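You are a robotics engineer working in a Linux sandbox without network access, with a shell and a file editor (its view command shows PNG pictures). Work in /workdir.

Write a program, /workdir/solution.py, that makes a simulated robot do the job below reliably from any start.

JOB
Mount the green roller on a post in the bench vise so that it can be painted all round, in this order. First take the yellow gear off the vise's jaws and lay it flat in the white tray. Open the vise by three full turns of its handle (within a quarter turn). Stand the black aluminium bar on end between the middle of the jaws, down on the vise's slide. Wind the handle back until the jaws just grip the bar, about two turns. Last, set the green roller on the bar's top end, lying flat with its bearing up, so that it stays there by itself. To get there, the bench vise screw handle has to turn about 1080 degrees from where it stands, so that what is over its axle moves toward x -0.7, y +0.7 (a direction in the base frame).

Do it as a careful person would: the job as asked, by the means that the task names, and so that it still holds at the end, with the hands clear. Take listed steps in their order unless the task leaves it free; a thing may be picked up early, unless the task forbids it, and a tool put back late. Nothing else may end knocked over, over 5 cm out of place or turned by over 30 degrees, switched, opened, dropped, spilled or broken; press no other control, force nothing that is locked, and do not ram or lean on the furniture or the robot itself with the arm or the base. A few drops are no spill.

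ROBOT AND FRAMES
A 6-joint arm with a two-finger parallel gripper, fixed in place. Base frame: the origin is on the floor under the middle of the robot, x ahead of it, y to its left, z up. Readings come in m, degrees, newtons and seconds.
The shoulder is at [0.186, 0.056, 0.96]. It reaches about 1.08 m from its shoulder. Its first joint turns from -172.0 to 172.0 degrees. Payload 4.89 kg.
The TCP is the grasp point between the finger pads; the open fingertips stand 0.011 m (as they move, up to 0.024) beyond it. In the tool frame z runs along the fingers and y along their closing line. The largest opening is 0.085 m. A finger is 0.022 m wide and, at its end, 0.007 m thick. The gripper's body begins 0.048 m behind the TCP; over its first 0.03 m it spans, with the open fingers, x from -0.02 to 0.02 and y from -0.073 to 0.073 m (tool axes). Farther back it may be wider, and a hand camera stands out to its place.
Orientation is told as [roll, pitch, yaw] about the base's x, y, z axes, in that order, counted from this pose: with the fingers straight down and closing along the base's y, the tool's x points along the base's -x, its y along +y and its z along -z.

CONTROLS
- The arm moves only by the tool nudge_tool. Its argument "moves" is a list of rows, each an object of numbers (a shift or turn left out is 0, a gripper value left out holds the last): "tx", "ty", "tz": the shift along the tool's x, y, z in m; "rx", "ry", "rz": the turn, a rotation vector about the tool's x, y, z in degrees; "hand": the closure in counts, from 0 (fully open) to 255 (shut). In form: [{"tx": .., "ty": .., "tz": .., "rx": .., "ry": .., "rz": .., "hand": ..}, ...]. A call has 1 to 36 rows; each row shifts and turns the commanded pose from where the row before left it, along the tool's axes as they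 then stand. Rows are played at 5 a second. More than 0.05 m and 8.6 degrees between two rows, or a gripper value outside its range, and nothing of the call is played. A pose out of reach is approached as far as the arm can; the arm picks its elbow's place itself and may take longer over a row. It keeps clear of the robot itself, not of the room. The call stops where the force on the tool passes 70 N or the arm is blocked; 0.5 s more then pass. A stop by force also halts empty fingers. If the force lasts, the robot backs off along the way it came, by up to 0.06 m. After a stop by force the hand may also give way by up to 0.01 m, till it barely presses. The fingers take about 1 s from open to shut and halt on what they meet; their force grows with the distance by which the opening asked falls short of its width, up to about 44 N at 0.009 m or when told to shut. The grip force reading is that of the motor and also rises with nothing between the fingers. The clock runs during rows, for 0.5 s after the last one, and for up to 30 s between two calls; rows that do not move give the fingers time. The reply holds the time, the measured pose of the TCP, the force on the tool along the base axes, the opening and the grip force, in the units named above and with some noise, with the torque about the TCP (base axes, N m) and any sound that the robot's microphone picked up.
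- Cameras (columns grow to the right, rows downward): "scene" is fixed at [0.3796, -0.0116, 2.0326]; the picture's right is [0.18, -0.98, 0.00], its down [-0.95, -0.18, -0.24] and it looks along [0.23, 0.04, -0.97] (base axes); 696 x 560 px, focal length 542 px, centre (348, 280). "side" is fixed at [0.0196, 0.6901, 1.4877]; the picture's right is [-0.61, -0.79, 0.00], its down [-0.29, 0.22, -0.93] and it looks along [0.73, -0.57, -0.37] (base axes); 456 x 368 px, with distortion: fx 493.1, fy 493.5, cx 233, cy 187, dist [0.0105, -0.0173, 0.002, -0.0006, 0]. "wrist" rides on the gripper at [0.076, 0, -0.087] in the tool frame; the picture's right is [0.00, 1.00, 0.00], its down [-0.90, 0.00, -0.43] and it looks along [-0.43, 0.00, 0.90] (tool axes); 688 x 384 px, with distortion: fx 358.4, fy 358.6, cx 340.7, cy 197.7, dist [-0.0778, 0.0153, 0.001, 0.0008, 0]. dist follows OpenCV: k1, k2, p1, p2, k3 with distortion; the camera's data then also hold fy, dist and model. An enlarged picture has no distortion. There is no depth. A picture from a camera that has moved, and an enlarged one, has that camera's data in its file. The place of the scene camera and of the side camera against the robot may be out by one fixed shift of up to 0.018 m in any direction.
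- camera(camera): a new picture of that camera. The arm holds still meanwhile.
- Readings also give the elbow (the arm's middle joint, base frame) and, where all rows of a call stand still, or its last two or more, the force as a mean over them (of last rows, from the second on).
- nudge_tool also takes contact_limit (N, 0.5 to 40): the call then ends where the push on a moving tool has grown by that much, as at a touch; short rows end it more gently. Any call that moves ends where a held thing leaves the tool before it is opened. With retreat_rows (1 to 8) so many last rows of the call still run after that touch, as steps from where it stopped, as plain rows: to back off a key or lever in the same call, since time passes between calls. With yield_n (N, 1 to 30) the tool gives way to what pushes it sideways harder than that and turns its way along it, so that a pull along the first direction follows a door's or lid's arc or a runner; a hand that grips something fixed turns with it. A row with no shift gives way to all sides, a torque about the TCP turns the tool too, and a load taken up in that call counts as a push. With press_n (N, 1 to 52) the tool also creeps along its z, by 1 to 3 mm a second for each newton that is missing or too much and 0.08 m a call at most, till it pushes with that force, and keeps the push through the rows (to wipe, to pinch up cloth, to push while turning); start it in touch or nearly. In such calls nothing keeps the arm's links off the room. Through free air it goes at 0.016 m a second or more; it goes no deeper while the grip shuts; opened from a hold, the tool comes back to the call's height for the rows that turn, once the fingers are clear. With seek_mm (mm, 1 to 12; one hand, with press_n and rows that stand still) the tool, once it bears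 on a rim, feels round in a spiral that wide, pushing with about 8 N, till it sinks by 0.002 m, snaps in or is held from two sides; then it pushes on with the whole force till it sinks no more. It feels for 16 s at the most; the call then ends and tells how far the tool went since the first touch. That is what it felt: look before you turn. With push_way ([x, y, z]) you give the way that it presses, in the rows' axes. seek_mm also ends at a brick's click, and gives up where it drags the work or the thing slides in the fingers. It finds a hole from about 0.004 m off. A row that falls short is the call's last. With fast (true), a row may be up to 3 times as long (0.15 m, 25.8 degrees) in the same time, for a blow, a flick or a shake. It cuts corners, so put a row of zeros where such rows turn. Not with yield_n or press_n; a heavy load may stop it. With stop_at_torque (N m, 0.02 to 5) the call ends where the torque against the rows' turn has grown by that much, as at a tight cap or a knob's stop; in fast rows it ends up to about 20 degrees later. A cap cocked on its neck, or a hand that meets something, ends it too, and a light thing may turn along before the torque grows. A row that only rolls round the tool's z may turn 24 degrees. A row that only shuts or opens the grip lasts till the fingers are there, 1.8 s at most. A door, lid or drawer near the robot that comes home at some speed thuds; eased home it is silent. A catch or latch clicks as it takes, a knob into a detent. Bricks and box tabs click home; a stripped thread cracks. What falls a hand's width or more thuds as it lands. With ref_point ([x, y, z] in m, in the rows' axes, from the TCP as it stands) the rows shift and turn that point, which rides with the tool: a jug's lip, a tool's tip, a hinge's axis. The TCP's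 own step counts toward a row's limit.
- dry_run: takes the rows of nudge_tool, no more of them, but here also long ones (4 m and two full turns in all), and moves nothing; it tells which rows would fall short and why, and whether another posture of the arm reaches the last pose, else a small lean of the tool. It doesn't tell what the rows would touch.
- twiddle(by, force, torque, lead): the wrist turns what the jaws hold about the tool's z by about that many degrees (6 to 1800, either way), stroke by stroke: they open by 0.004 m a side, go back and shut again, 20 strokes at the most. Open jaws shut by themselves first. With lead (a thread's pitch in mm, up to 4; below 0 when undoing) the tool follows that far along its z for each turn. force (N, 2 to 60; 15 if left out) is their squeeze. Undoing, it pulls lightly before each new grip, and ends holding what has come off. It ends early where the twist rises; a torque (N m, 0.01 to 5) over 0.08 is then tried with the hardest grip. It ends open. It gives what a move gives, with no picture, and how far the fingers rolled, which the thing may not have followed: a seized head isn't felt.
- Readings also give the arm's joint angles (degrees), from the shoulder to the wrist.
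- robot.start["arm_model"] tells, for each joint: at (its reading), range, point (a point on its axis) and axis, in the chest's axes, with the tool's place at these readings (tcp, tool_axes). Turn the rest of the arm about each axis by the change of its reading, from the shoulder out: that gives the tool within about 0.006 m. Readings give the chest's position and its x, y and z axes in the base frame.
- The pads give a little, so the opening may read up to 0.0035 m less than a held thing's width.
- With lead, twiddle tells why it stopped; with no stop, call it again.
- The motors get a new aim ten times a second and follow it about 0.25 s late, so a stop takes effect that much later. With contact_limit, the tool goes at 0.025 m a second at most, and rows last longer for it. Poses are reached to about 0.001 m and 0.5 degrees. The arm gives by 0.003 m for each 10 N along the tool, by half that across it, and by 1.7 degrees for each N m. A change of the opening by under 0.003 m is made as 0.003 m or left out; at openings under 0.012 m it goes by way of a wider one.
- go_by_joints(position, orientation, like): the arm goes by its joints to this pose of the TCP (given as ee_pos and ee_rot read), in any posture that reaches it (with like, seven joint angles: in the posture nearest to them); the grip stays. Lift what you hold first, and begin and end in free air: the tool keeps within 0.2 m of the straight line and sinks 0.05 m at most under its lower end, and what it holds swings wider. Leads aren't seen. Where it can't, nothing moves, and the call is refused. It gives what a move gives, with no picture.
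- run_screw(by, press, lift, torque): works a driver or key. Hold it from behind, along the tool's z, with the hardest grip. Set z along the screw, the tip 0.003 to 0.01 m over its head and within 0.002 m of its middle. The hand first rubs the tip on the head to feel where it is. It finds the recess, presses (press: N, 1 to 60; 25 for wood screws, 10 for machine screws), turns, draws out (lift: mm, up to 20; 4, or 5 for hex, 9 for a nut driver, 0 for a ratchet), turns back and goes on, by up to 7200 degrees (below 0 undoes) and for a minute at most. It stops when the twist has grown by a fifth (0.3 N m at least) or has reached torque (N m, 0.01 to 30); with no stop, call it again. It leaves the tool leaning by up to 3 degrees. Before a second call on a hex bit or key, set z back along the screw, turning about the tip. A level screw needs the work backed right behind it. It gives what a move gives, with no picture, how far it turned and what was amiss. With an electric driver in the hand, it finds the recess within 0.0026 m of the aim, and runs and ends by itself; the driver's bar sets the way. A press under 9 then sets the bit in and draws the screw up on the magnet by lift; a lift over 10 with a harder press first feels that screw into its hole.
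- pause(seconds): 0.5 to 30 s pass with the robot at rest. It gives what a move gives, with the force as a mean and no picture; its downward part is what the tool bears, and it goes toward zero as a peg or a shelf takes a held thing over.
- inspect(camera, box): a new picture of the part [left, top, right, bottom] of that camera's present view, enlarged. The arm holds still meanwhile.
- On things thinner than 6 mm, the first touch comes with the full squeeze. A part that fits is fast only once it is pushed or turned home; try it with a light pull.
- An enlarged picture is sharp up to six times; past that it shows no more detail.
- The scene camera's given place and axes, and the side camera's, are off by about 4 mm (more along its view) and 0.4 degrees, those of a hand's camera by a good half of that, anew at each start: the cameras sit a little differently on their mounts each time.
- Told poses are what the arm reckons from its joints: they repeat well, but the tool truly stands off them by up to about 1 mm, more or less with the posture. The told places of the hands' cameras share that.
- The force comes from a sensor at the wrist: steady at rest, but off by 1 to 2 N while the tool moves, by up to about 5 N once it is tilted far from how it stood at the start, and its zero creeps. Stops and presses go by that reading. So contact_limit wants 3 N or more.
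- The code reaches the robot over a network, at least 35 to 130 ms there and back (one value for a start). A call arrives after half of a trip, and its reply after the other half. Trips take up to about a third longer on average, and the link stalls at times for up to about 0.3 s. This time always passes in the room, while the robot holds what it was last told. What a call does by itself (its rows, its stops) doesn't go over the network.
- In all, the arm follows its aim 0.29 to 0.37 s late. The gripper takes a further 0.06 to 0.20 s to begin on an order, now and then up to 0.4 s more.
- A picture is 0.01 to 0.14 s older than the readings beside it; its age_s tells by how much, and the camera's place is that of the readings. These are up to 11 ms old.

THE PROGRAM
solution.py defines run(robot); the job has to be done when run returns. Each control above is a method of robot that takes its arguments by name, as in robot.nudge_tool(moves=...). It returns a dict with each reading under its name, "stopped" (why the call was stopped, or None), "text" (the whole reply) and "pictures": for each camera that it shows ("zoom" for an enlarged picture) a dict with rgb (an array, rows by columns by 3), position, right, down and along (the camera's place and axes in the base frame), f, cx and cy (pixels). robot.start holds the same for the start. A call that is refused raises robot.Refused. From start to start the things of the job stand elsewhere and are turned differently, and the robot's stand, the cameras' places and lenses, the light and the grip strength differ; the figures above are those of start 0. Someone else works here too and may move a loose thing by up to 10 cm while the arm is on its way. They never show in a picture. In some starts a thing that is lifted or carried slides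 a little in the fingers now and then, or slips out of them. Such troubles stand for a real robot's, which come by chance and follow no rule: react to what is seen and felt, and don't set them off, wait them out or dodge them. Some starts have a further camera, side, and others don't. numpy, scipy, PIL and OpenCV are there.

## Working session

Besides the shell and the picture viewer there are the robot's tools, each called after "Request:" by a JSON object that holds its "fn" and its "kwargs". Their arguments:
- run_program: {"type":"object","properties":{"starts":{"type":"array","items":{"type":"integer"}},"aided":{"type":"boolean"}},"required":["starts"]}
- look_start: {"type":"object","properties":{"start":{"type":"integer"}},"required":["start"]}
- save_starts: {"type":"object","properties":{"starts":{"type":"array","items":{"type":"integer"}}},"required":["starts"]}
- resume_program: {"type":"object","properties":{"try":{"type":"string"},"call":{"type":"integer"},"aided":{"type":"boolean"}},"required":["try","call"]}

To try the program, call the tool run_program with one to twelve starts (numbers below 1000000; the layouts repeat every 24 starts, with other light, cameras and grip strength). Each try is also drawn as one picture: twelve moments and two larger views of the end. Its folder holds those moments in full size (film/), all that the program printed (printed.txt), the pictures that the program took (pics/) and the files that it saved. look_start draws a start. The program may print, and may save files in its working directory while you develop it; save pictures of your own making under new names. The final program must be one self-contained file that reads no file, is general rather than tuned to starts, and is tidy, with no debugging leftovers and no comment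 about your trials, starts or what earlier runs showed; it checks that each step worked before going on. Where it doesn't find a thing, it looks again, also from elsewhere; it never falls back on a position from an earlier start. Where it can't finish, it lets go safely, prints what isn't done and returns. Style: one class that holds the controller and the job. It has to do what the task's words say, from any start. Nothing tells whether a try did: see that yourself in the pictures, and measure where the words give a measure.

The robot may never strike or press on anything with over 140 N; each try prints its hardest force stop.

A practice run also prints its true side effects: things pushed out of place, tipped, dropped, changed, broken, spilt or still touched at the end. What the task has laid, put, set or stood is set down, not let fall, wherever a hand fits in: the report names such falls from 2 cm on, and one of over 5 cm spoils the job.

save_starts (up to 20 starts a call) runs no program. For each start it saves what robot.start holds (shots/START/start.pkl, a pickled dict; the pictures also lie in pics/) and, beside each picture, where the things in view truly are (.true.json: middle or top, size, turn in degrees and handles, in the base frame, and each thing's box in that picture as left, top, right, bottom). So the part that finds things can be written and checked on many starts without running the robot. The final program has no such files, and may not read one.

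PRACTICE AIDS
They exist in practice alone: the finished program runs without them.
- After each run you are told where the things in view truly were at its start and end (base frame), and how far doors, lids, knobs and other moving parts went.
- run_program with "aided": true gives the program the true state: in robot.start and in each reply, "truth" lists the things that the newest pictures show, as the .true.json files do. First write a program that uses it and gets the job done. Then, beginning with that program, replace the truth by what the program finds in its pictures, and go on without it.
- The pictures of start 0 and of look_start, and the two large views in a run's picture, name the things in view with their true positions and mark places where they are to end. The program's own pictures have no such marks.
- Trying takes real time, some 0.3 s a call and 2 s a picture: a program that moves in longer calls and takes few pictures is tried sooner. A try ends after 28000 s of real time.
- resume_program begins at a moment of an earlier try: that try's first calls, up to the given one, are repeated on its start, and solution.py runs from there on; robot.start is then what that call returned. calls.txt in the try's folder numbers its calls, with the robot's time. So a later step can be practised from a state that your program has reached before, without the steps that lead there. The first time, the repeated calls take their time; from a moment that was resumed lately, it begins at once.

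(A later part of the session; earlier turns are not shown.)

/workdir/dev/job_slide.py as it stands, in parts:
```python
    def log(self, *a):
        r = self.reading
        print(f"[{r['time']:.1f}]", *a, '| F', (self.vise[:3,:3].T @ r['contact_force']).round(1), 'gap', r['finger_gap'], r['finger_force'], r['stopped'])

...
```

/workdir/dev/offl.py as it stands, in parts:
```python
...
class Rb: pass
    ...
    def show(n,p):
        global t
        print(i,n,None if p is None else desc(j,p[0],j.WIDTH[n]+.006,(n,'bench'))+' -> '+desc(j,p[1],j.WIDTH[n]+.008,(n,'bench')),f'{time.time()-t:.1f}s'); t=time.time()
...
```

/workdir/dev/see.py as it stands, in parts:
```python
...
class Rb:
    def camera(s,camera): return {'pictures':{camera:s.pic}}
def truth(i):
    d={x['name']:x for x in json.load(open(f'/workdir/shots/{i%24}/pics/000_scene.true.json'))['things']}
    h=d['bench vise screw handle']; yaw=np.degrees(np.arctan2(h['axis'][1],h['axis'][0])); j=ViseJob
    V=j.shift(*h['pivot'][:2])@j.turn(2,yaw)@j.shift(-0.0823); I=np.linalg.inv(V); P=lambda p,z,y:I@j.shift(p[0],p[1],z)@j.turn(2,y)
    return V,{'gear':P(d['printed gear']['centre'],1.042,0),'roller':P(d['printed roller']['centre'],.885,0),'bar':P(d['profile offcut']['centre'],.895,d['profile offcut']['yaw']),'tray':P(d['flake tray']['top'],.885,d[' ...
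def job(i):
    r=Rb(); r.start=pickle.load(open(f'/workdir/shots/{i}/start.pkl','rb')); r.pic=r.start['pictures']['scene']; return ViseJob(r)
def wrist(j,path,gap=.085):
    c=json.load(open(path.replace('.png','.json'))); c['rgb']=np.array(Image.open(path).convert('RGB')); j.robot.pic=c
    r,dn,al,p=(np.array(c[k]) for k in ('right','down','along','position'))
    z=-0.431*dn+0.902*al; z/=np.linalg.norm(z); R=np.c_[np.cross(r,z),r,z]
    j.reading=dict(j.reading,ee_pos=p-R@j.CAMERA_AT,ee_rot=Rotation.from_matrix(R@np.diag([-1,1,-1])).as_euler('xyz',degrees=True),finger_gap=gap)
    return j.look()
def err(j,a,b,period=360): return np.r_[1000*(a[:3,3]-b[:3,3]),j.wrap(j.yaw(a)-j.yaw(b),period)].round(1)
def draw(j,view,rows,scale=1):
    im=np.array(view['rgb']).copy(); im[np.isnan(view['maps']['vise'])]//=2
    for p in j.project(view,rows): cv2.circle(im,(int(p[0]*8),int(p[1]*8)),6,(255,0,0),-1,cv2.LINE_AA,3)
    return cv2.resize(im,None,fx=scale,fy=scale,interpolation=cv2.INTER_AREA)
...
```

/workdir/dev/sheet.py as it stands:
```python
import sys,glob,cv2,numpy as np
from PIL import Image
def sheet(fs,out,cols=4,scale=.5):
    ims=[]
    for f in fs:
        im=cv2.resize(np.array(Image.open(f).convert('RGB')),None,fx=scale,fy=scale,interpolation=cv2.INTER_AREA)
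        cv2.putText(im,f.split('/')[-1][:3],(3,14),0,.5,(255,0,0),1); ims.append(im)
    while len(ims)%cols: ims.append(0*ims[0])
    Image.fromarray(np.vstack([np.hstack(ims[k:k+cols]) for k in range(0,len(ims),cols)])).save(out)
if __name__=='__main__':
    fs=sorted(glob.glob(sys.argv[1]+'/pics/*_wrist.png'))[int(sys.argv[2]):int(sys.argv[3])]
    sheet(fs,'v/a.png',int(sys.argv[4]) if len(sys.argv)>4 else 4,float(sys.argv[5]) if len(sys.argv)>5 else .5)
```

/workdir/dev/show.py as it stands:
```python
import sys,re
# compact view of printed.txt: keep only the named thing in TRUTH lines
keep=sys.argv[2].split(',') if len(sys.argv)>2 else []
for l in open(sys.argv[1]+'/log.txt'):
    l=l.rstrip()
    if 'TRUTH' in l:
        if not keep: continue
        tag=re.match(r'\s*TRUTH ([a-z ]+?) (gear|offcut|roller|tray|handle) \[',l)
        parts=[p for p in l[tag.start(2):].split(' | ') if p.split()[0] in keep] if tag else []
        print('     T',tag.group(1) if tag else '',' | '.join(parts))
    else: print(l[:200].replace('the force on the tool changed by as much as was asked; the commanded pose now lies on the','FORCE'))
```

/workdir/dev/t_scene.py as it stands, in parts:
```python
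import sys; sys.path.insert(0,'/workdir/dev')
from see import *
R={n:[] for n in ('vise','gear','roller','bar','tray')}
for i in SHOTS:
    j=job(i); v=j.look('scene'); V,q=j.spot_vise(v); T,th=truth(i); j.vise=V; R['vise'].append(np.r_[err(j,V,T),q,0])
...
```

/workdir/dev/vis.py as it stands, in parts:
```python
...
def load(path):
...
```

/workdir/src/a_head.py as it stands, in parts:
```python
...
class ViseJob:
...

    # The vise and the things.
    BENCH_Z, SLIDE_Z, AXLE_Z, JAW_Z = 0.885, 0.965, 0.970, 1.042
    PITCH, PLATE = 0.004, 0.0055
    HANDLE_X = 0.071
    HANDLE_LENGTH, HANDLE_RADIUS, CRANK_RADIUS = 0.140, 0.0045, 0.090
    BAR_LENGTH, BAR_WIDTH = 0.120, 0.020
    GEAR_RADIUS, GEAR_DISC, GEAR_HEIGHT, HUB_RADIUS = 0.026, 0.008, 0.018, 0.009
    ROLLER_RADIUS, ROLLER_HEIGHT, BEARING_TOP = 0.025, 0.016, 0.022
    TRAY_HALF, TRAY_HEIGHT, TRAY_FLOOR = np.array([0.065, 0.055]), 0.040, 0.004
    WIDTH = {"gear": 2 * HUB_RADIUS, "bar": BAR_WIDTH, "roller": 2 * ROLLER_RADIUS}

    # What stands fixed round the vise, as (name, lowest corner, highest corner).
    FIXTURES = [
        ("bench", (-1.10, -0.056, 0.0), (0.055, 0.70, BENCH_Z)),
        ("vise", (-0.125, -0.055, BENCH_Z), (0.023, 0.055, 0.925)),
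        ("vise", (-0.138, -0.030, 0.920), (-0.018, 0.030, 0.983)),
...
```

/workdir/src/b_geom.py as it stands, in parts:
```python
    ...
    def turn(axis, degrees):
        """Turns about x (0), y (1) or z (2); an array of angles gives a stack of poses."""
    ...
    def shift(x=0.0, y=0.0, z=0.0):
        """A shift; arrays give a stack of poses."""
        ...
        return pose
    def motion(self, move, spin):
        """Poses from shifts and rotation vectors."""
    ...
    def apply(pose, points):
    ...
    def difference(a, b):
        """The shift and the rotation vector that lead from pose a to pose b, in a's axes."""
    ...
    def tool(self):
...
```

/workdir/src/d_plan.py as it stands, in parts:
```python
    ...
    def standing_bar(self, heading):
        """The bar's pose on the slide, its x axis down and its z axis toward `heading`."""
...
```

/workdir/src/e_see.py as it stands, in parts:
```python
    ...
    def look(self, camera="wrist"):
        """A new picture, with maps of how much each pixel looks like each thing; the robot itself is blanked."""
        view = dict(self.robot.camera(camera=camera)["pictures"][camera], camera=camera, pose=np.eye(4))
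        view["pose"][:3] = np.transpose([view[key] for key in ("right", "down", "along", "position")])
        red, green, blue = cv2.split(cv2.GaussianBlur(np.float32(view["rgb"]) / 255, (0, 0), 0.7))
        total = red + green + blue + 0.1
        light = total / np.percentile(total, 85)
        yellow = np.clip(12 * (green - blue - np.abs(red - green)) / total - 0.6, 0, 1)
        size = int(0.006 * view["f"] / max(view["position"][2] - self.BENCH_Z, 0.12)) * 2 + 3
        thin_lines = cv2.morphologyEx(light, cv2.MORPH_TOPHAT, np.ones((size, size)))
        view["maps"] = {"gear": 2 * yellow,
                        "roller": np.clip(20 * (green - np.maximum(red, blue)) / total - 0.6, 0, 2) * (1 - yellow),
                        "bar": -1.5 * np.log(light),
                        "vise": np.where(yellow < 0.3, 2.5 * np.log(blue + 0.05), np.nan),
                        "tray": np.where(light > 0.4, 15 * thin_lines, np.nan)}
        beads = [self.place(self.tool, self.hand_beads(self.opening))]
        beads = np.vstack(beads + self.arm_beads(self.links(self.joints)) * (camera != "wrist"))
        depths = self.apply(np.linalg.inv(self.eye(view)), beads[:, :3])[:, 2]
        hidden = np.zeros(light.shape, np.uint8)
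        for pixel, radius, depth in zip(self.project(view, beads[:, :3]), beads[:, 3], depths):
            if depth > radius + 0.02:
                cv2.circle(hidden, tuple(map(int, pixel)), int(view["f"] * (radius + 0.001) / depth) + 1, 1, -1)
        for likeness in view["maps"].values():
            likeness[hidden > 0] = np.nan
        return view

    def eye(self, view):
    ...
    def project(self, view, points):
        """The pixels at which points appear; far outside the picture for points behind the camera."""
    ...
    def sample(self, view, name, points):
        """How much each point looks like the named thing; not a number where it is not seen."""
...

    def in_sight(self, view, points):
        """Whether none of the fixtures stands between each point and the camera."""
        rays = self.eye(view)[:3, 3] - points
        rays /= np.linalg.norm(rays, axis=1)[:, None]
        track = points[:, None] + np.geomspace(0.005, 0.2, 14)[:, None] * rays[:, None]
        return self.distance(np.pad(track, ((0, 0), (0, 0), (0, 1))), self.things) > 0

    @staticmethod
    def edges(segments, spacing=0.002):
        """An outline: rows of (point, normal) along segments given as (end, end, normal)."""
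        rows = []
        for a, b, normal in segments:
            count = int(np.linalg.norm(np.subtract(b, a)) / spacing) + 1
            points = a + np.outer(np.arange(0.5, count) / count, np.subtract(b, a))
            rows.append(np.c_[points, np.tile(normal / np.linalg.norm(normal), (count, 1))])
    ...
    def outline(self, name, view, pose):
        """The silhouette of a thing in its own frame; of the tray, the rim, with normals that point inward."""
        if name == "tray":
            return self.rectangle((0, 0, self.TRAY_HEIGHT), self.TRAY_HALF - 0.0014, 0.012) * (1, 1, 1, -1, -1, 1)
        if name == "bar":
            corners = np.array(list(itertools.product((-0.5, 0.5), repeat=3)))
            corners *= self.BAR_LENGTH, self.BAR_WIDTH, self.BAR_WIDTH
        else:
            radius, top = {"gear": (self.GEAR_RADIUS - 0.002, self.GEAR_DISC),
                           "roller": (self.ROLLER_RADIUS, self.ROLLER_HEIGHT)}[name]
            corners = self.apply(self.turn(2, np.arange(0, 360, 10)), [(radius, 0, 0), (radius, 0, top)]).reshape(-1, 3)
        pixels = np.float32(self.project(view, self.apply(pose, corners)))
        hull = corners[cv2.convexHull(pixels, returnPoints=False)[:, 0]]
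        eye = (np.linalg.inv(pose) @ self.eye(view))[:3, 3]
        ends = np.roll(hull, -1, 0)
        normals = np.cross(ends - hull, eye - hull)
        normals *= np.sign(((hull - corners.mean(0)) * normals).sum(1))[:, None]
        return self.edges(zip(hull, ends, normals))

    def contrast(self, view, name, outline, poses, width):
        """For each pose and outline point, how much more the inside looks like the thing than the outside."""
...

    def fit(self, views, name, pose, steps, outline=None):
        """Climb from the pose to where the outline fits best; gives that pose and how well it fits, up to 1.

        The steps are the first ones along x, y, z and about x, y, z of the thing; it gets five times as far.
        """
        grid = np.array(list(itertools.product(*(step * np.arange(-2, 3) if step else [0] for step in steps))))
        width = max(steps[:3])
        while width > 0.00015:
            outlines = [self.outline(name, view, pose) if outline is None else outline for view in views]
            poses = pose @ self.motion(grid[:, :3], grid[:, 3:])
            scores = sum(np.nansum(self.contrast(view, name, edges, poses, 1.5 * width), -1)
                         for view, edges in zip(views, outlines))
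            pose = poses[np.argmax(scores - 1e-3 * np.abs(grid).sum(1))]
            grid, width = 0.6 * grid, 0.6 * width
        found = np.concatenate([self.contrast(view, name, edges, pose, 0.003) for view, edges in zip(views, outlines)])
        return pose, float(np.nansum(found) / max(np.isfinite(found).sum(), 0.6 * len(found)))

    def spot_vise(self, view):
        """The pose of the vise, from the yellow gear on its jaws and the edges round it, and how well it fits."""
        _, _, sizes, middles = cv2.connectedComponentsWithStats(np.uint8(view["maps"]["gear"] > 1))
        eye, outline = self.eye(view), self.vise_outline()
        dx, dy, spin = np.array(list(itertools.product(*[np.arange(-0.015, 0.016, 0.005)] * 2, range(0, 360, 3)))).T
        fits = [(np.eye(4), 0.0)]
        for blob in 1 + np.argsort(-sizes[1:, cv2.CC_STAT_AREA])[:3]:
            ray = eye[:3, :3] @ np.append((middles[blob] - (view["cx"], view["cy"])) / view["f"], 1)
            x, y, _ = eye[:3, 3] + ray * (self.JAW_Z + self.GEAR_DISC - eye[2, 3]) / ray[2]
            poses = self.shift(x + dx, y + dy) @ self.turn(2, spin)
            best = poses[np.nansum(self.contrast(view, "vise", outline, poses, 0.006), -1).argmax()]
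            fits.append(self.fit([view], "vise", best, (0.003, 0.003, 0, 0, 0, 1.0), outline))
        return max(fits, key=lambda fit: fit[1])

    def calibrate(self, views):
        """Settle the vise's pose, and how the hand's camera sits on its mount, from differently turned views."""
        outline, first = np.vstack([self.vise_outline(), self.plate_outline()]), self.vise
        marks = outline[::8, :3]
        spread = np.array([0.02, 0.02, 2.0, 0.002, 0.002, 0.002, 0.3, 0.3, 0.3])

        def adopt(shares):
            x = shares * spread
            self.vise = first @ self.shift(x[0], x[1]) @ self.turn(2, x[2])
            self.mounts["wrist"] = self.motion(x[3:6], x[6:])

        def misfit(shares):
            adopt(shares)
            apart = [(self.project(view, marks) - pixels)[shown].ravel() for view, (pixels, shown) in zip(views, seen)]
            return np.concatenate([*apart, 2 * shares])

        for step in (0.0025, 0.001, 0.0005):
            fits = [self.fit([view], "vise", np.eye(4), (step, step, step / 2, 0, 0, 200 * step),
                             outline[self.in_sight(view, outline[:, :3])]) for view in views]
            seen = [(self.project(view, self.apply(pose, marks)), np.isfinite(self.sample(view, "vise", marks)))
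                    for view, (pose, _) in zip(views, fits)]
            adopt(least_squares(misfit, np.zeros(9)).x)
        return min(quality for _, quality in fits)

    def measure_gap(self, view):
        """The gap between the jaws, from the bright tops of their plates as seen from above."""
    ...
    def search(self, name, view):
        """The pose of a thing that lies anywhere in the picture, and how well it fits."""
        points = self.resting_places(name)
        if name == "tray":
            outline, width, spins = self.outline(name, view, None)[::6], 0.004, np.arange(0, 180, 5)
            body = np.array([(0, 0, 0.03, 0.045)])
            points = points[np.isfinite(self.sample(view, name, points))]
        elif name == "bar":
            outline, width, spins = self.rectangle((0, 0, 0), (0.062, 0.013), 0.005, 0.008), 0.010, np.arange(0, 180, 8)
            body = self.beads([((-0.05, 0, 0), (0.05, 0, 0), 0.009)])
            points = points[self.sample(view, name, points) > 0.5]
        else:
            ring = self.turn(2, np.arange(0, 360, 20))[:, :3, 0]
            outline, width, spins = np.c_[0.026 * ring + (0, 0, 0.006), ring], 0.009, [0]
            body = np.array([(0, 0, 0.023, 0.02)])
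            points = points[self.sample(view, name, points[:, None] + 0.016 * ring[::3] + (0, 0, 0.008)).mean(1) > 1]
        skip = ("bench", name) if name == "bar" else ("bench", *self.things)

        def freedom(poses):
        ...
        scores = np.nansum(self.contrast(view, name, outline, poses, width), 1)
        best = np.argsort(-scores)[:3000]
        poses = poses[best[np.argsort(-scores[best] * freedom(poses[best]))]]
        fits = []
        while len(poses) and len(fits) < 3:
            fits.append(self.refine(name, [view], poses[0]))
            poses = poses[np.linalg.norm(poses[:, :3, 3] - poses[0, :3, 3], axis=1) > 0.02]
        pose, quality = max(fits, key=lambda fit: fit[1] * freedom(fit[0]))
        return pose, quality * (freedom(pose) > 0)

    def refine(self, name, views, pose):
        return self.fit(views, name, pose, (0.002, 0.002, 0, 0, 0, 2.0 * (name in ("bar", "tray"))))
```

```bash
cd /workdir && python3 - <<'E'
s=open('src/e_see.py').read()
s=s.replace('''                        "bar": -1.5 * np.log(light),
''','''                        "bar": -1.5 * np.log(light),
                        "shade": -2 * light,
''')
s=s.replace('''    def spot_vise(self, view):''','''    def nearest_edges(self, view, name, outline, pose, reach):
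        """For outline points with an edge within `reach` pixels: the points, the edges' pixels and weighted normals."""
        pixels, beside = (self.project(view, self.apply(pose, outline[:, :3] + step * outline[:, 3:])) for step in (0, 1e-4))
        normals = (beside - pixels) / np.linalg.norm(beside - pixels, axis=1)[:, None].clip(1e-9)
        offsets = np.arange(-reach - 1, reach + 1.1, 0.5)
        column, row = np.moveaxis(pixels[:, None] + offsets[:, None] * normals[:, None], -1, 0)
        profiles = map_coordinates(view["maps"]["shade" if name == "bar" else name], [row, column], order=1, cval=np.nan)
        falls, offsets = np.nan_to_num(profiles[:, :-4] - profiles[:, 4:]), offsets[2:-2]
        peaks = (falls * np.exp(-0.5 * (offsets / reach) ** 2)).argmax(1)
        tops = falls[np.arange(len(falls)), peaks]
        around = np.abs(offsets - offsets[peaks, None]) <= 1.5
        weights = (falls - 0.5 * tops[:, None]).clip(1e-9) * around
        found = (tops > 0.1) & (falls != 0).all(1, where=around)
        edges = pixels + normals * (weights @ offsets / weights.sum(1))[:, None]
        return outline[found, :3], edges[found], (normals * np.tanh(2 * tops)[:, None])[found]

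    def snap(self, views, name, pose, spread, pivot=(0, 0, 0), start=None):
        """Move a thing's outline onto the edges in the pictures, with as little change of its pose as will do.

        The spread tells how far it may well have gone along and about its x, y and z, turning about the pivot.
        """
        def moved(shares):
            return pose @ self.shift(*pivot) @ self.motion(*np.split(shares * spread, 2)) @ self.shift(*np.negative(pivot))

        def misfit(shares):
            apart = np.concatenate([((self.project(view, self.apply(moved(shares), points)) - edges) * normals).sum(1)
                                    for view, (points, edges, normals) in zip(views, seen)])
            return np.r_[np.sign(apart) * np.sqrt(np.log1p((apart / (0.2 * reach)) ** 2)), 1.5 * shares]

        best = pose if start is None else start
        for reach in (8, 5, 3, 3):
            seen = [self.nearest_edges(view, name, self.outline(name, view, best), best, reach) for view in views]
            begin = np.concatenate(self.difference(pose @ self.shift(*pivot), best @ self.shift(*pivot)))
            best = moved(least_squares(misfit, begin / np.maximum(spread, 1e-9) * np.greater(spread, 0), diff_step=1e-3, max_nfev=15).x)
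        return best

    def spot_vise(self, view):''')
s=s.replace("0.002, 0.002, 0.002, 0.3, 0.3, 0.3])","0.002, 0.002, 0.005, 0.3, 0.3, 0.3])")
open('src/e_see.py','w').write(s)
E
cat >> dev/see.py <<'E'
def calibrated(run):
    i=int(run.split('start')[1]); j=job(i); T,th=truth(i); V,q=j.spot_vise(j.look('scene')); j.vise=V
    fs=sorted(glob.glob(run+'/pics/*_wrist.png')); vs=[wrist(j,f) for f in fs[2:5]]
    j.vise=V@j.spot_vise(vs[0])[0]; j.calibrate(vs); return j,T,th,fs,vs
E
cat > dev/t.py <<'E'
import sys; sys.path.insert(0,'/workdir/dev')
from see import *
import re
L={1:(100,103,108),12:(86,89,92),17:(59,62,66),20:(61,64,69),5:(61,64,69),4:(90,94,101)}
for i in L:
    run=f'runs/011_start{i}'; j,T,th,fs,vs=calibrated(run); j.vise=T
    rows=[l for l in os.popen(f'python3 dev/show.py {run} offcut') if 'INHAND' in l]
    g=[k for k,l in enumerate(rows) if 'gripped' in l][-1]; rows=rows[g:g+3]
    num=lambda l:[float(x) for x in re.findall(r'-?\d+\.?\d*',l)]
    a=num(rows[0]); out=[i]
    if i==4: L[4]=[int(os.path.basename(f)[:3]) for f in fs][19:22]
    for k,n in enumerate(L[i]):
        v=wrist(j,f'{run}/pics/{n:03d}_wrist.png',.02)
        if k==0: G=np.linalg.inv(j.tool)@j.shift(*a[:3])@j.turn(2,a[3])
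        t=time.time(); piv=j.apply(np.linalg.inv(G),[(0,0,.015)])[0]
        P=j.snap([v],'bar',j.tool@G,np.array((.003,.001,.002,0,5,1)),piv)
        H=np.linalg.inv(j.tool)@P; b=num(rows[k])
        out.append(f'| {(1000*(H[:3,3]-b[5:8])).round(1)} true {b[4]:.0f} rel {j.difference(G,H)[1][1:].round(1)}')
    print(*out,f'{time.time()-t:.1f}s')
E
python3 dev/t.py
```

```text
1 | [ 0.4 -0.5  0.2] true 0 rel [ 0. -0.] | [ 0.1 -0.7  0.4] true 0 rel [-0.  0.] | [ 1.5  1.4 -2.5] true 93 rel [0. 0.] 0.0s
12 | [ 0.8 -0.3 -0. ] true 0 rel [-0. -0.] | [0.4 0.2 0.1] true 1 rel [-0. -0.] | [ 1.1  0.4 -0.8] true 90 rel [-0.  0.] 0.0s
17 | [ 0.   0.1 -0.1] true 0 rel [ 0. -0.] | [ 0.5  0.3 -0.1] true 0 rel [-0. -0.] | [ 0.4 -0.  -0.1] true 90 rel [-0. -0.] 0.0s
20 | [ 0.1 -0.6  0. ] true 0 rel [-0.  0.] | [-0.1 -0.5  0.5] true 0 rel [-0. -0.] | [ 1.7  0.  -1.4] true 92 rel [-0. -0.] 0.0s
5 | [-0.3 -0.2 -0.2] true 0 rel [ 0. -0.] | [ 0.  -0.9  0.2] true 0 rel [ 0. -0.] | [ 1.5 -0.9 -3.5] true 96 rel [0. 0.] 0.0s
4 | [0.5 0.6 0.1] true 180 rel [0. 0.] | [ 0.8 -0.   0.9] true 179 rel [0. 0.] | [ 1.7 -0.4 -0.9] true 88 rel [0. 0.] 0.0s
```

```bash
cd /workdir && python3 - <<'E'
s=open('src/e_see.py').read()
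a=s.index('    def snap('); b=s.index('    def spot_vise(')
s=s[:a]+'''    def snap(self, views, name, pose, spread, pivot=(0, 0, 0), reaches=(8, 5, 3, 3)):
        """Move a thing's outline onto the edges in the pictures, with as little change of its pose as will do.

        The spread tells how far it may well have gone along and about its x, y and z, turning about the pivot.
        """
        def moved(shares):
            move, spin = np.split(shares * spread, 2, -1)
            return pose @ self.motion(move + pivot, spin) @ self.shift(*np.negative(pivot))

        shares = np.zeros(6)
        for reach in np.repeat(reaches, 3):
            poses = moved(shares + 0.01 * np.eye(7, 6, -1))
            misfits = []
            for view in views:
                points, edges, normals = self.nearest_edges(view, name, poses[0], reach)
                misfits.append(((self.project(view, self.apply(poses, points)) - edges) * normals).sum(-1))
            misfit, *tried = np.hstack(misfits)
            slopes = (tried - misfit) / 0.01
            weighted = slopes / (0.5 + (misfit / (0.3 * reach)) ** 2)
            shares -= np.linalg.solve(weighted @ slopes.T + 3 * np.eye(6), weighted @ misfit + 3 * shares)
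        return moved(shares)

'''+s[b:]
s=s.replace('''def nearest_edges(self, view, name, outline, pose, reach):
        """For outline points with an edge within `reach` pixels: the points, the edges' pixels and weighted normals."""
''','''def nearest_edges(self, view, name, pose, reach):
        """For outline points with an edge within `reach` pixels: the points, the edges' pixels and weighted normals."""
        outline = self.outline(name, view, pose)
''')
open('src/e_see.py','w').write(s)
E
python3 dev/t.py
```

```text
1 | [ 0.7 -1.8  0.7] true 0 rel [-0.2 -0.5] | [ 0.3 -2.   1.2] true 0 rel [-0.2 -0.5] | [0.8 0.3 1.7] true 93 rel [-2.5 -0.8] 0.0s
12 | [ 0.9 -2.2  0.7] true 0 rel [0.7 0.2] | [-0.1 -1.7  1.2] true 1 rel [0.5 0.2] | [-0.7 -1.6  0.6] true 90 rel [0.5 0.2] 0.0s
17 | [-0.9 -1.3 -0.8] true 0 rel [0.2 0.3] | [-0.7 -1.2 -0.5] true 0 rel [0.2 0.3] | [-0.9 -1.4 -0.3] true 90 rel [0.2 0.2] 0.0s
20 | [-1.2 -0.5 -0.4] true 0 rel [0.  0.2] | [-1.4 -0.3  0.1] true 0 rel [-0.   0.2] | [-0.5  0.1  0. ] true 92 rel [-1.4  0.2] 0.0s
5 | [-0.2  0.4  0.5] true 0 rel [ 0.2 -0.1] | [-0.2 -0.3  1.4] true 0 rel [-0.2 -0.1] | [-0.7 -0.4  2.5] true 96 rel [6.3 0.1] 0.0s
4 | [-0.1  0.7 -0.3] true 180 rel [-0.1  0. ] | [-0.1  0.1  0.7] true 179 rel [0. 0.] | [-0.3 -0.3  0.6] true 88 rel [-2.1  0. ] 0.0s
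```

```bash
cd /workdir && ls runs/011_start5/pics | grep wrist.png | tail -4; python3 dev/show.py runs/011_start5 roller | tail -12 | cut -c1-150; python3 - <<'E'
import sys; sys.path.insert(0,'/workdir/dev')
from sheet import *
a=sorted(glob.glob('runs/011_start5/pics/*_wrist.png'))
ims=[np.array(Image.open(f).convert('RGB'))[:,170:510] for f in (a[-4],a[-2],a[-1],'runs/011_start17/pics/118_wrist.png')]
Image.fromarray(np.hstack(ims)).save('v/a.png')
E
grep -n -i -E "roller|bearing" dev/dims.py | head
```

```text
119_wrist.png
122_wrist.png
127_wrist.png
132_wrist.png
     T gripped roller [-0.3977 -0.024   0.893 ] yaw 2 tilt 0  INHAND [-0.0009  0.0002  0.0149] [0.885, 0.901]
[206.4] lifted | F [-1.  -0.  -0.8] gap 0.0496 38.5 None
     T lifted roller [-0.3987 -0.023   0.904 ] yaw 1 tilt 0  INHAND [-0.0011  0.0003  0.0149] [0.896, 0.912]
[212.0] carried | F [-1.1  0.5 -0.8] gap 0.0487 36.7 None
     T carried roller [0.0093 0.001  1.063 ] yaw -34 tilt 0  INHAND [-0.0008 -0.0002  0.0146] [1.055, 1.071]
[218.9] touch [-0.0011  0.0002 -0.0056] | F [-0.3  0.7 -0.9] gap 0.0487 36.5 None
     T touch roller [0.0083 0.001  1.087 ] yaw -34 tilt 0  INHAND [-0.0009  0.0006  0.0146] [1.079, 1.095]
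[220.6] opened | F [0.4 0.3 0.1] gap 0.0748 0.0 None
     T opened roller [-0.2487  0.015   0.899 ] yaw -140 tilt 180 
[222.3] left | F [-1.   0.5  0.4] gap 0.0748 0.1 None
     T left roller [-0.2487  0.015   0.899 ] yaw -140 tilt 180 
     T end roller [-0.2487  0.015   0.899 ] yaw -140 tilt 180 
```

View /workdir/v/a.png

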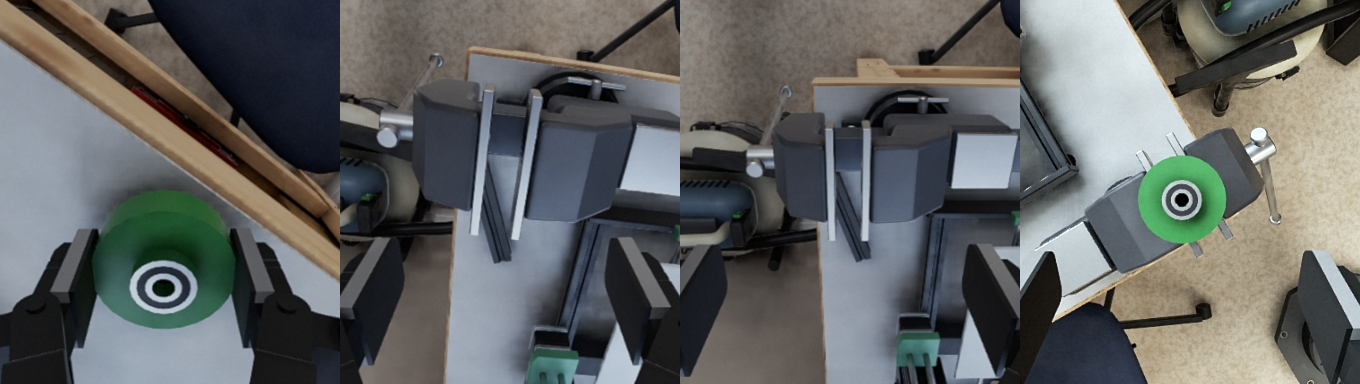

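```bash
cd /workdir && cat > dev/t.py <<'E'
import sys; sys.path.insert(0,'/workdir/dev')
from see import *
j,T,th,fs,vs=calibrated('runs/011_start5'); j.vise=T
f=sorted(glob.glob('runs/011_start5/pics/*_scene.png'))[-1]; c=json.load(open(f.replace('png','json'))); c['rgb']=np.array(Image.open(f).convert('RGB')); j.robot.pic=c
v=j.look('scene'); p=j.project(v,np.array([[-.2487,.015,.9]]))[0].astype(int)
ims=[cv2.resize(c['rgb'][p[1]-32:p[1]+32,p[0]-32:p[0]+32],None,fx=6,fy=6,interpolation=cv2.INTER_CUBIC)]
for n,P in ((119,j.shift(-.3987,-.023,.896)),(122,j.shift(.0093,.001,1.089))):
    v=wrist(j,f'runs/011_start5/pics/{n}_wrist.png',.049)
    if n==122: P=j.tool@G
    P=j.snap([v],'roller',P,np.array((.003,.003,.003,0,0,0))); G=np.linalg.inv(j.tool)@P; print(G[:3,3])
    ring=j.turn(2,np.arange(0,360,15))[:,:3,0]
    rows=np.vstack([j.outline('roller',v,P)[:,:3],.011*ring+(0,0,.022),.025*ring+(0,0,.016)])
    im=cv2.resize(np.array(v['rgb']),None,fx=2,fy=2,interpolation=cv2.INTER_CUBIC)
    for p in (j.project(v,j.apply(P,rows))+.5)*2-.5: cv2.circle(im,(int(p[0]*8),int(p[1]*8)),10,(255,0,0),-1,cv2.LINE_AA,3)
    ims.append(im[340:724,480:880])
Image.fromarray(np.hstack(ims)).save('v/a.png')
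E
python3 dev/t.py
```

```text
[-0.0026 -0.0001  0.0255]
[-0.0026 -0.0005  0.0257]
```

View /workdir/v/a.png

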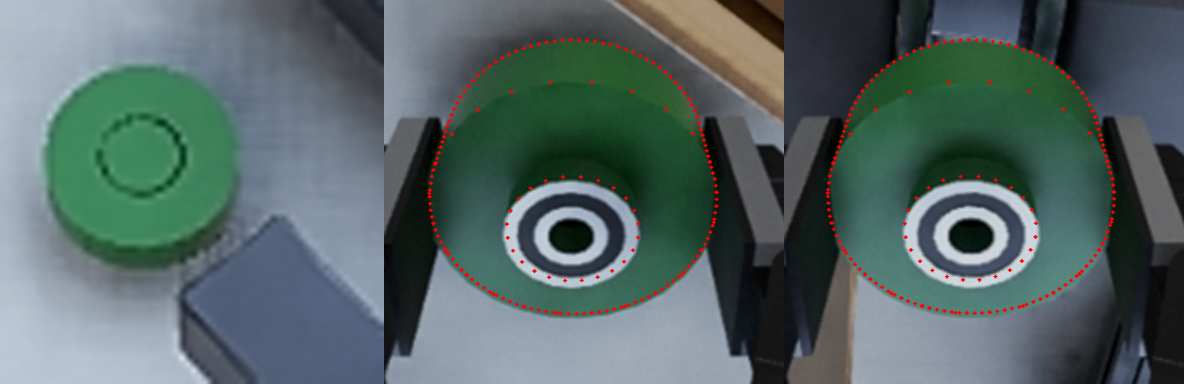

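```bash
cd /workdir && python3 - <<'E'
s=open('src/e_see.py').read()
s=s.replace('''    def in_sight(self, view, points):
        """Whether none of the fixtures stands between each point and the camera."""
        rays = self.eye(view)[:3, 3] - points
        rays /= np.linalg.norm(rays, axis=1)[:, None]
        track = points[:, None] + np.geomspace(0.005, 0.2, 14)[:, None] * rays[:, None]
''','''    def in_sight(self, eyes, points):
        """Whether none of the fixtures stands between each point and the camera's pose."""
        rays = eyes[..., :3, 3] - points
        rays /= np.linalg.norm(rays, axis=1)[:, None]
        track = points[..., None, :] + np.geomspace(0.005, 0.2, 14)[:, None] * rays[:, None]
''')
s=s.replace("self.in_sight(view, ","self.in_sight(self.eye(view), ")
s=s.replace('''        return self.edges(zip(hull, ends, normals))
''','''        outline = self.edges(zip(hull, ends, normals))
        if name == "roller" and eye[2] > self.BEARING_TOP:
            ring = self.turn(2, np.arange(0, 360, 12))[:, :3, 0]
            outline = np.vstack([outline, np.c_[self.BEARING_RADIUS * ring + (0, 0, self.BEARING_TOP), -ring]])
        return outline[self.in_sight(self.eye(view), self.apply(pose, outline[:, :3]) + (0, 0, 0.002))]
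''')
s=s.replace('''        return self.fit(views, name, pose, (0.002, 0.002, 0, 0, 0, 2.0 * (name in ("bar", "tray"))))''','''        steps = np.array([0.002, 0.002, 0, 0, 0, 2.0 * (name in ("bar", "tray"))])
        pose, quality = self.fit(views, name, pose, steps)
        return (self.snap(views, name, pose, 2 * steps) if name == "bar" else pose), quality''')
open('src/e_see.py','w').write(s)
s=open('src/a_head.py').read()
s=s.replace("ROLLER_RADIUS, ROLLER_HEIGHT, BEARING_TOP = 0.025, 0.016, 0.022","ROLLER_RADIUS, ROLLER_HEIGHT, BEARING_RADIUS, BEARING_TOP = 0.025, 0.016, 0.011, 0.0225")
open('src/a_head.py','w').write(s)
E
cat > dev/t.py <<'E'
import sys; sys.path.insert(0,'/workdir/dev')
from see import *
L={1:(115,119,.006),12:(99,103,.001),17:(73,77,0),20:(76,80,0),5:(76,80,0),4:(109,116,0)}
ims=[]
for i in L:
    run=f'runs/011_start{i}'; j,T,th,fs,vs=calibrated(run); j.vise=T; j.handle_angle=1080
    print(i,[l.strip()[11:50] for l in os.popen(f'python3 dev/show.py {run} offcut') if 'T standing' in l], 'gap',[round(1000*j.measure_gap(v),1) for v in vs],end=' ')
    if i==4: L[4]=[int(os.path.basename(f)[:3]) for f in fs][22:24]
    for k,n in enumerate(L[i][:2]):
        v=wrist(j,f'{run}/pics/{n:03d}_wrist.png',(.044,.085)[k])
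        P,q=j.fit([v],'bar',j.standing_bar(90),(0,.001,.002,0,0,0)); P2=j.snap([v],'bar',P,np.array((0,.002,.003,1,0,0)))
        print('|',(1000*P[:2,3]).round(1),(1000*P2[:2,3]).round(1),round(q,2),end=' ')
        if k: print('gap',round(1000*j.measure_gap(v),1))
        if i in (1,5,17): ims.append(draw(j,v,j.apply(P2,j.outline('bar',v,P2)[:,:3]))[:300,230:460])
Image.fromarray(np.hstack(ims)).save('v/a.png')
E
python3 dev/t.py
```

```text
1 ['offcut [0.0143 0.006  1.025 ] yaw -90 t'] gap [np.float64(17.1), np.float64(17.0), np.float64(16.2)] | [14.3  9.5] [14.3  7.7] 0.92 | [14.4  1.1] [14.5  5.2] 0.83 gap 28.7
12 ['offcut [0.0133 0.001  1.025 ] yaw -90 t'] gap [np.float64(16.6), np.float64(17.3), np.float64(16.3)] | [14.8  5.2] [14.9  2.2] 0.87 | [14.4 -4.2] [14.6  2.5] 0.83 gap 28.5
17 ['offcut [ 0.0143 -0.001   1.025 ] yaw -9'] gap [np.float64(16.4), np.float64(16.5), np.float64(16.8)] | [15.7 -2.2] [15.7 -0.4] 0.83 | [15.1 -1.5] [15.1 -1.5] 0.8 gap 28.7
20 ['offcut [0.0153 0.004  1.025 ] yaw -90 t'] gap [np.float64(16.9), np.float64(16.5), np.float64(16.0)] | [15.4  5.1] [15.4  3.6] 0.87 | [14.7 -0.8] [14.8  0.9] 0.82 gap 28.7
5 ['offcut [0.0133 0.105  0.895 ] yaw -70 t'] gap [np.float64(16.9), np.float64(16.5), np.float64(16.3)] | [11.7 -3.1] [11.7 -2.2] 0.03 | [ 9.5 -0.5] [10.4 -0.8] 0.04 gap 28.7
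4 ['offcut [0.0144 0.0014 1.025 ] yaw -90 t'] gap [np.float64(16.4), np.float64(16.5), np.float64(16.9)] | [13.4  0.1] [13.4  1.3] 0.95 | [13.6  0.6] [13.6  0.6] 0.81 gap 28.7
```

View /workdir/v/a.png

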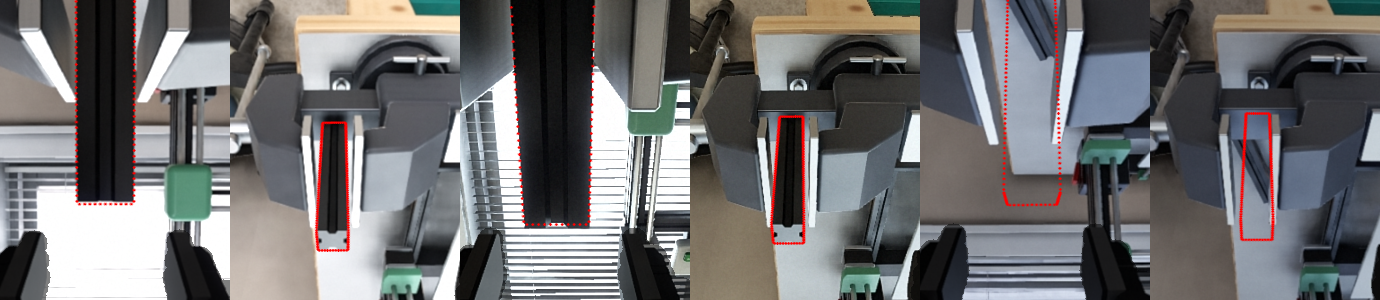

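```bash
cd /workdir && cat > dev/t_wrist.py <<'E'
import sys; sys.path.insert(0,'/workdir/dev')
from see import *
ims=[]
for run in sorted(glob.glob('runs/011_start*')+glob.glob('runs/008_start[08]')):
    j,T,th,fs,vs=calibrated(run); D=np.linalg.inv(j.vise)@T; th={n:D@p for n,p in th.items()}; j.things=dict(th); out=[f'{run[5:]} V{err(j,j.vise,T)}']; done=set()
    P,q=j.refine('gear',vs,j.search('gear',vs[0])[0]); out.append(f'gear{err(j,P,th["gear"])[:2]} {q:.2f}')
    for f in fs[5:]:
        v=wrist(j,f); E=j.eye(v)
        for n in ('bar','roller','tray'):
            l=(np.linalg.inv(E)@th[n])[:3,3]
            if n not in done and (np.hypot(*l[:2])<.004 and abs(l[2]-.23)<.006 or n=='tray' and np.linalg.norm(j.tool[:2,3]-th[n][:2,3])<.05):
                if n=='tray': v=wrist(j,f,.018)
                done.add(n); P,q=j.search(n,v) if n!='tray' else j.refine(n,[v],th[n]@j.shift(.003,-.003)); e=err(j,P,th[n],180); e[3]*=n in('bar','tray'); out.append(f'{n}{e[[0,1,3]]} {q:.2f}')
                if n=='tray': out.append('moved %.2f'%max(j.refine(n,[v],th[n]@j.shift(*d))[1] for d in((.04,0),(0,.04),(-.04,0),(0,-.04))))
    j.things={}; out.append('false '+' '.join('%.2f'%max(j.search(n,v)[1] if abs(j.sample(v,n,th[n][None,:3,3])[0])!=abs(j.sample(v,n,th[n][None,:3,3])[0]) else 0 for v in vs) for n in ('bar','roller','tray')))
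    print(*out)
E
python3 dev/t_wrist.py
```

```text
008_start0 V[ 0.2 -0.   0.   0. ] gear[-0.2 -1.5] 0.84 tray[ 0.1  0.3 -0.4] 0.98 moved 0.53 bar[-0.3  0.3 -0.3] 0.82 roller[-0.3 -0.   0. ] 0.96 false 0.32 0.00 0.31
008_start8 V[ 0.6 -1.7  0.  -0.2] gear[ 2.2 -0.8] 0.83 tray[ 1.5  1.  -0.2] 0.96 moved 0.55 bar[ 2.  -5.7  0.4] 0.48 roller[1.3 0.7 0. ] 0.96 false 0.45 0.00 0.19
011_start1 V[ 0.7  1.6  0.  -0.3] gear[-0.7 -1.6] 0.88 tray[ 1.5 -1.1 -0.3] 0.70 moved 0.40 bar[ 0.1 -0.2 -0.6] 0.61 roller[ 0.4 -0.8 -0. ] 0.96 false 0.42 0.00 0.36
011_start12 V[-0.7  1.4  0.  -0.4] gear[0.7 0.9] 0.77 tray[-0.9  0.2 -0.1] 0.82 moved 0.42 bar[-0.3 -1.3  3.8] 0.68 roller[-0.1 -0.7 -0. ] 0.81 false 0.43 0.00 0.28
011_start17 V[-0.1  1.6  0.   0.1] gear[-0.3  0.8] 0.85 tray[0.2 2.  0.5] 0.76 moved 0.52 bar[-0.2  1.   0.1] 0.78 false 0.44 0.00 0.21
011_start20 V[0.8 0.8 0.  0.4] gear[-0.4 -2.7] 0.83 tray[-1.7 -0.3  0.9] 0.73 moved 0.49 bar[-0.8 -1.8  0.6] 0.61 roller[-0.6 -1.5  0. ] 0.91 false 0.45 0.00 0.31
011_start4 V[ 0.1  0.6  0.  -0.2] gear[-0.2 -2.3] 0.91 tray[-0.4  0.1 -0.5] 0.99 moved 0.39 bar[ 0.2  0.3 -0.1] 0.62 roller[-0.7 -0.8  0. ] 0.96 false 0.19 0.00 0.22
011_start5 V[-0.7 -1.2  0.   0.2] gear[ 1.  -0.2] 0.89 tray[-0.   1.6  0. ] 0.78 moved 0.54 bar[0.5 1.4 0.4] 0.79 false 0.42 0.00 0.34
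```

```bash
cd /workdir && cat > dev/t.py <<'E'
import sys; sys.path.insert(0,'/workdir/dev')
from see import *
ims=[]
def crop(j,v,P):
    im=np.uint8(255*(np.array(v['rgb'])/255)**.6)
    im=cv2.resize(im,None,fx=1.5,fy=1.5,interpolation=cv2.INTER_CUBIC)
    for p in (j.project(v,j.apply(P,j.outline('bar',v,P)[::2,:3]))+.5)*1.5-.5: cv2.circle(im,(int(p[0]*8),int(p[1]*8)),7,(255,0,0),-1,cv2.LINE_AA,3)
    c=(j.project(v,P[None,:3,3])[0]*1.5).astype(int); im=np.pad(im,((200,200),(200,200),(0,0))); return im[c[1]+10:c[1]+390,c[0]+30:c[0]+370]
F=[]
for run in ('runs/008_start8','runs/011_start12','runs/011_start1','runs/011_start20'):
    j,T,th,fs,vs=calibrated(run); D=np.linalg.inv(j.vise)@T; th={n:D@p for n,p in th.items()}; j.things=dict(th)
    for f in fs[5:]:
        v=wrist(j,f); l=(np.linalg.inv(j.eye(v))@th['bar'])[:3,3]
        if np.hypot(*l[:2])<.004 and abs(l[2]-.23)<.006: ims.append(crop(j,v,j.search('bar',v)[0])); break
    r=[(j.search('bar',v),v) for v in vs if np.isnan(j.sample(v,'bar',th['bar'][None,:3,3])[0])]; (P,q),v=max(r,key=lambda x:x[0][1]); F.append(crop(j,v,P)); print(q,P[:3,3])
Image.fromarray(np.vstack([np.hstack(ims),np.hstack(F)])).save('v/a.png')
E
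python3 dev/t.py
```

```text
0.5626510977745056 [-0.3331  0.0408  0.895 ]
0.43276876426604854 [0.058  0.1781 0.895 ]
0.4191904824877542 [0.0581 0.1969 0.895 ]
0.45133907111116156 [0.0589 0.1323 0.895 ]
```

View /workdir/v/a.png

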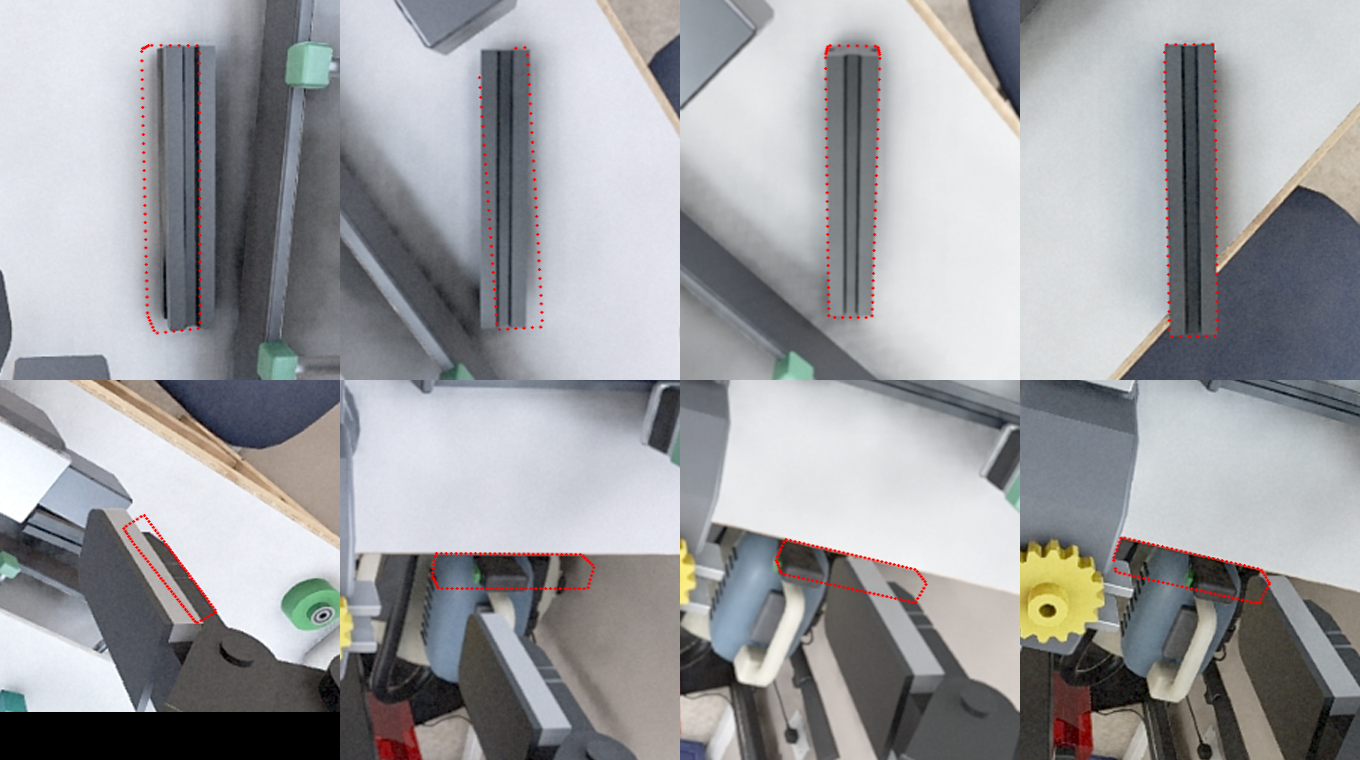

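```bash
cd /workdir && python3 - <<'E'
s=open('src/e_see.py').read()
s=s.replace('''    def fit(self, views, name, pose, steps, outline=None):
        """Climb from the pose to where the outline fits best; gives that pose and how well it fits, up to 1.

        The steps are the first ones along x, y, z and about x, y, z of the thing; it gets five times as far.
        """
        grid = np.array(list(itertools.product(*(step * np.arange(-2, 3) if step else [0] for step in steps))))
''','''    def fit(self, views, name, pose, steps, outline=None, count=2):
        """Climb from the pose to where the outline fits best; gives that pose and how well it fits, up to 1.

        The steps, `count` to each side and then ever finer, lead along x, y, z and about x, y, z of the thing.
        """
        grid = self.grid(*(step * np.arange(-count, count + 1) if step else [0] for step in steps)).T
''')
s=s.replace("self.contrast(view, name, edges, pose, 0.003) for","self.contrast(view, name, edges, pose, 0.002) for")
s=s.replace('''        return (self.snap(views, name, pose, 2 * steps) if name == "bar" else pose), quality''','''        if name == "bar":
            pose, quality = self.fit(views, name, pose, (0, 0.0007, 0, 0, 0, 0.6), count=11)
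            pose = self.snap(views, name, pose, 2 * steps)
        return pose, quality''')
s=s.replace('"bar": -1.5 * np.log(light)','"bar": -2.5 * np.log(light)').replace("points = points[self.sample(view, name, points) > 0.5]","points = points[self.sample(view, name, points) > 0.8]")
s=s.replace("return pose, quality * (freedom(pose) > 0)","""supported = np.linalg.norm(points - pose[:3, 3], axis=1).min() < 0.006
        return pose, quality * (supported and freedom(pose) > 0)""")
open('src/e_see.py','w').write(s)
s=open('src/b_geom.py').read()
s=s.replace('''    @staticmethod
    def wrap(''','''    @staticmethod
    def grid(*ranges):
        """All combinations of values from the ranges, as one array for each range."""
        return np.array(list(itertools.product(*ranges)), float).T

    @staticmethod
    def wrap(''')
open('src/b_geom.py','w').write(s)
E
python3 dev/t_wrist.py | sed 's/V\[.*moved....//' ; python3 dev/t_scene.py
```

```text
008_start0 0 bar[-0.3  0.3 -0.3] 0.93 roller[-0.3 -0.   0. ] 0.95 false 0.00 0.00 0.29
008_start8 9 bar[ 2.  -5.7  0.4] 0.72 roller[1.3 0.7 0. ] 0.96 false 0.34 0.00 0.19
011_start1 5 bar[ 0.1 -0.2 -0.6] 0.72 roller[ 0.4 -0.8 -0. ] 0.95 false 0.00 0.00 0.34
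011_start12 4 bar[ 20.1 -11.7   0.2] 0.67 roller[-0.1 -0.7 -0. ] 0.76 false 0.00 0.00 0.28
011_start17 8 bar[-0.2  1.   0.1] 0.88 false 0.00 0.00 0.19
011_start20 5 bar[-0.8 -1.8  0.6] 0.70 roller[-0.6 -1.5  0. ] 0.91 false 0.00 0.00 0.31
011_start4 0 bar[ 0.2  0.3 -0.1] 0.72 roller[-0.7 -0.8  0. ] 0.96 false 0.00 0.00 0.19
011_start5 4 bar[0.5 1.4 0.4] 0.92 false 0.00 0.00 0.40
26 tray [163.9 -48.6   0.   15.1] 0.35
vise [-1.4   3.75  0.    0.    0.69  0.  ] [-20.   -15.4    0.    -0.9    0.53   0.  ] [19.8  20.5   0.    0.8   0.83  0.  ]
gear [-0.35  0.05  0.    0.    0.88  0.13] [-4.2  -2.    0.    0.    0.56  0.08] [1.4  2.1  0.   0.   0.92 0.18]
roller [-2.5  -0.25  0.    0.    0.91  0.1 ] [-7.3  -8.1   0.    0.    0.68  0.06] [1.3  3.6  0.   0.   0.94 0.14]
bar [-1.6  -0.2   0.    0.    0.87  0.98] [-4.4  -3.1   0.   -1.    0.49  0.65] [1.3  2.2  0.   1.   0.98 1.3 ]
tray [-1.55 -1.45  0.   -0.4   0.75  3.23] [ -7.9  -48.6    0.    -1.6    0.35   2.44] [163.9    6.3    0.    15.1    0.95   4.09]
```

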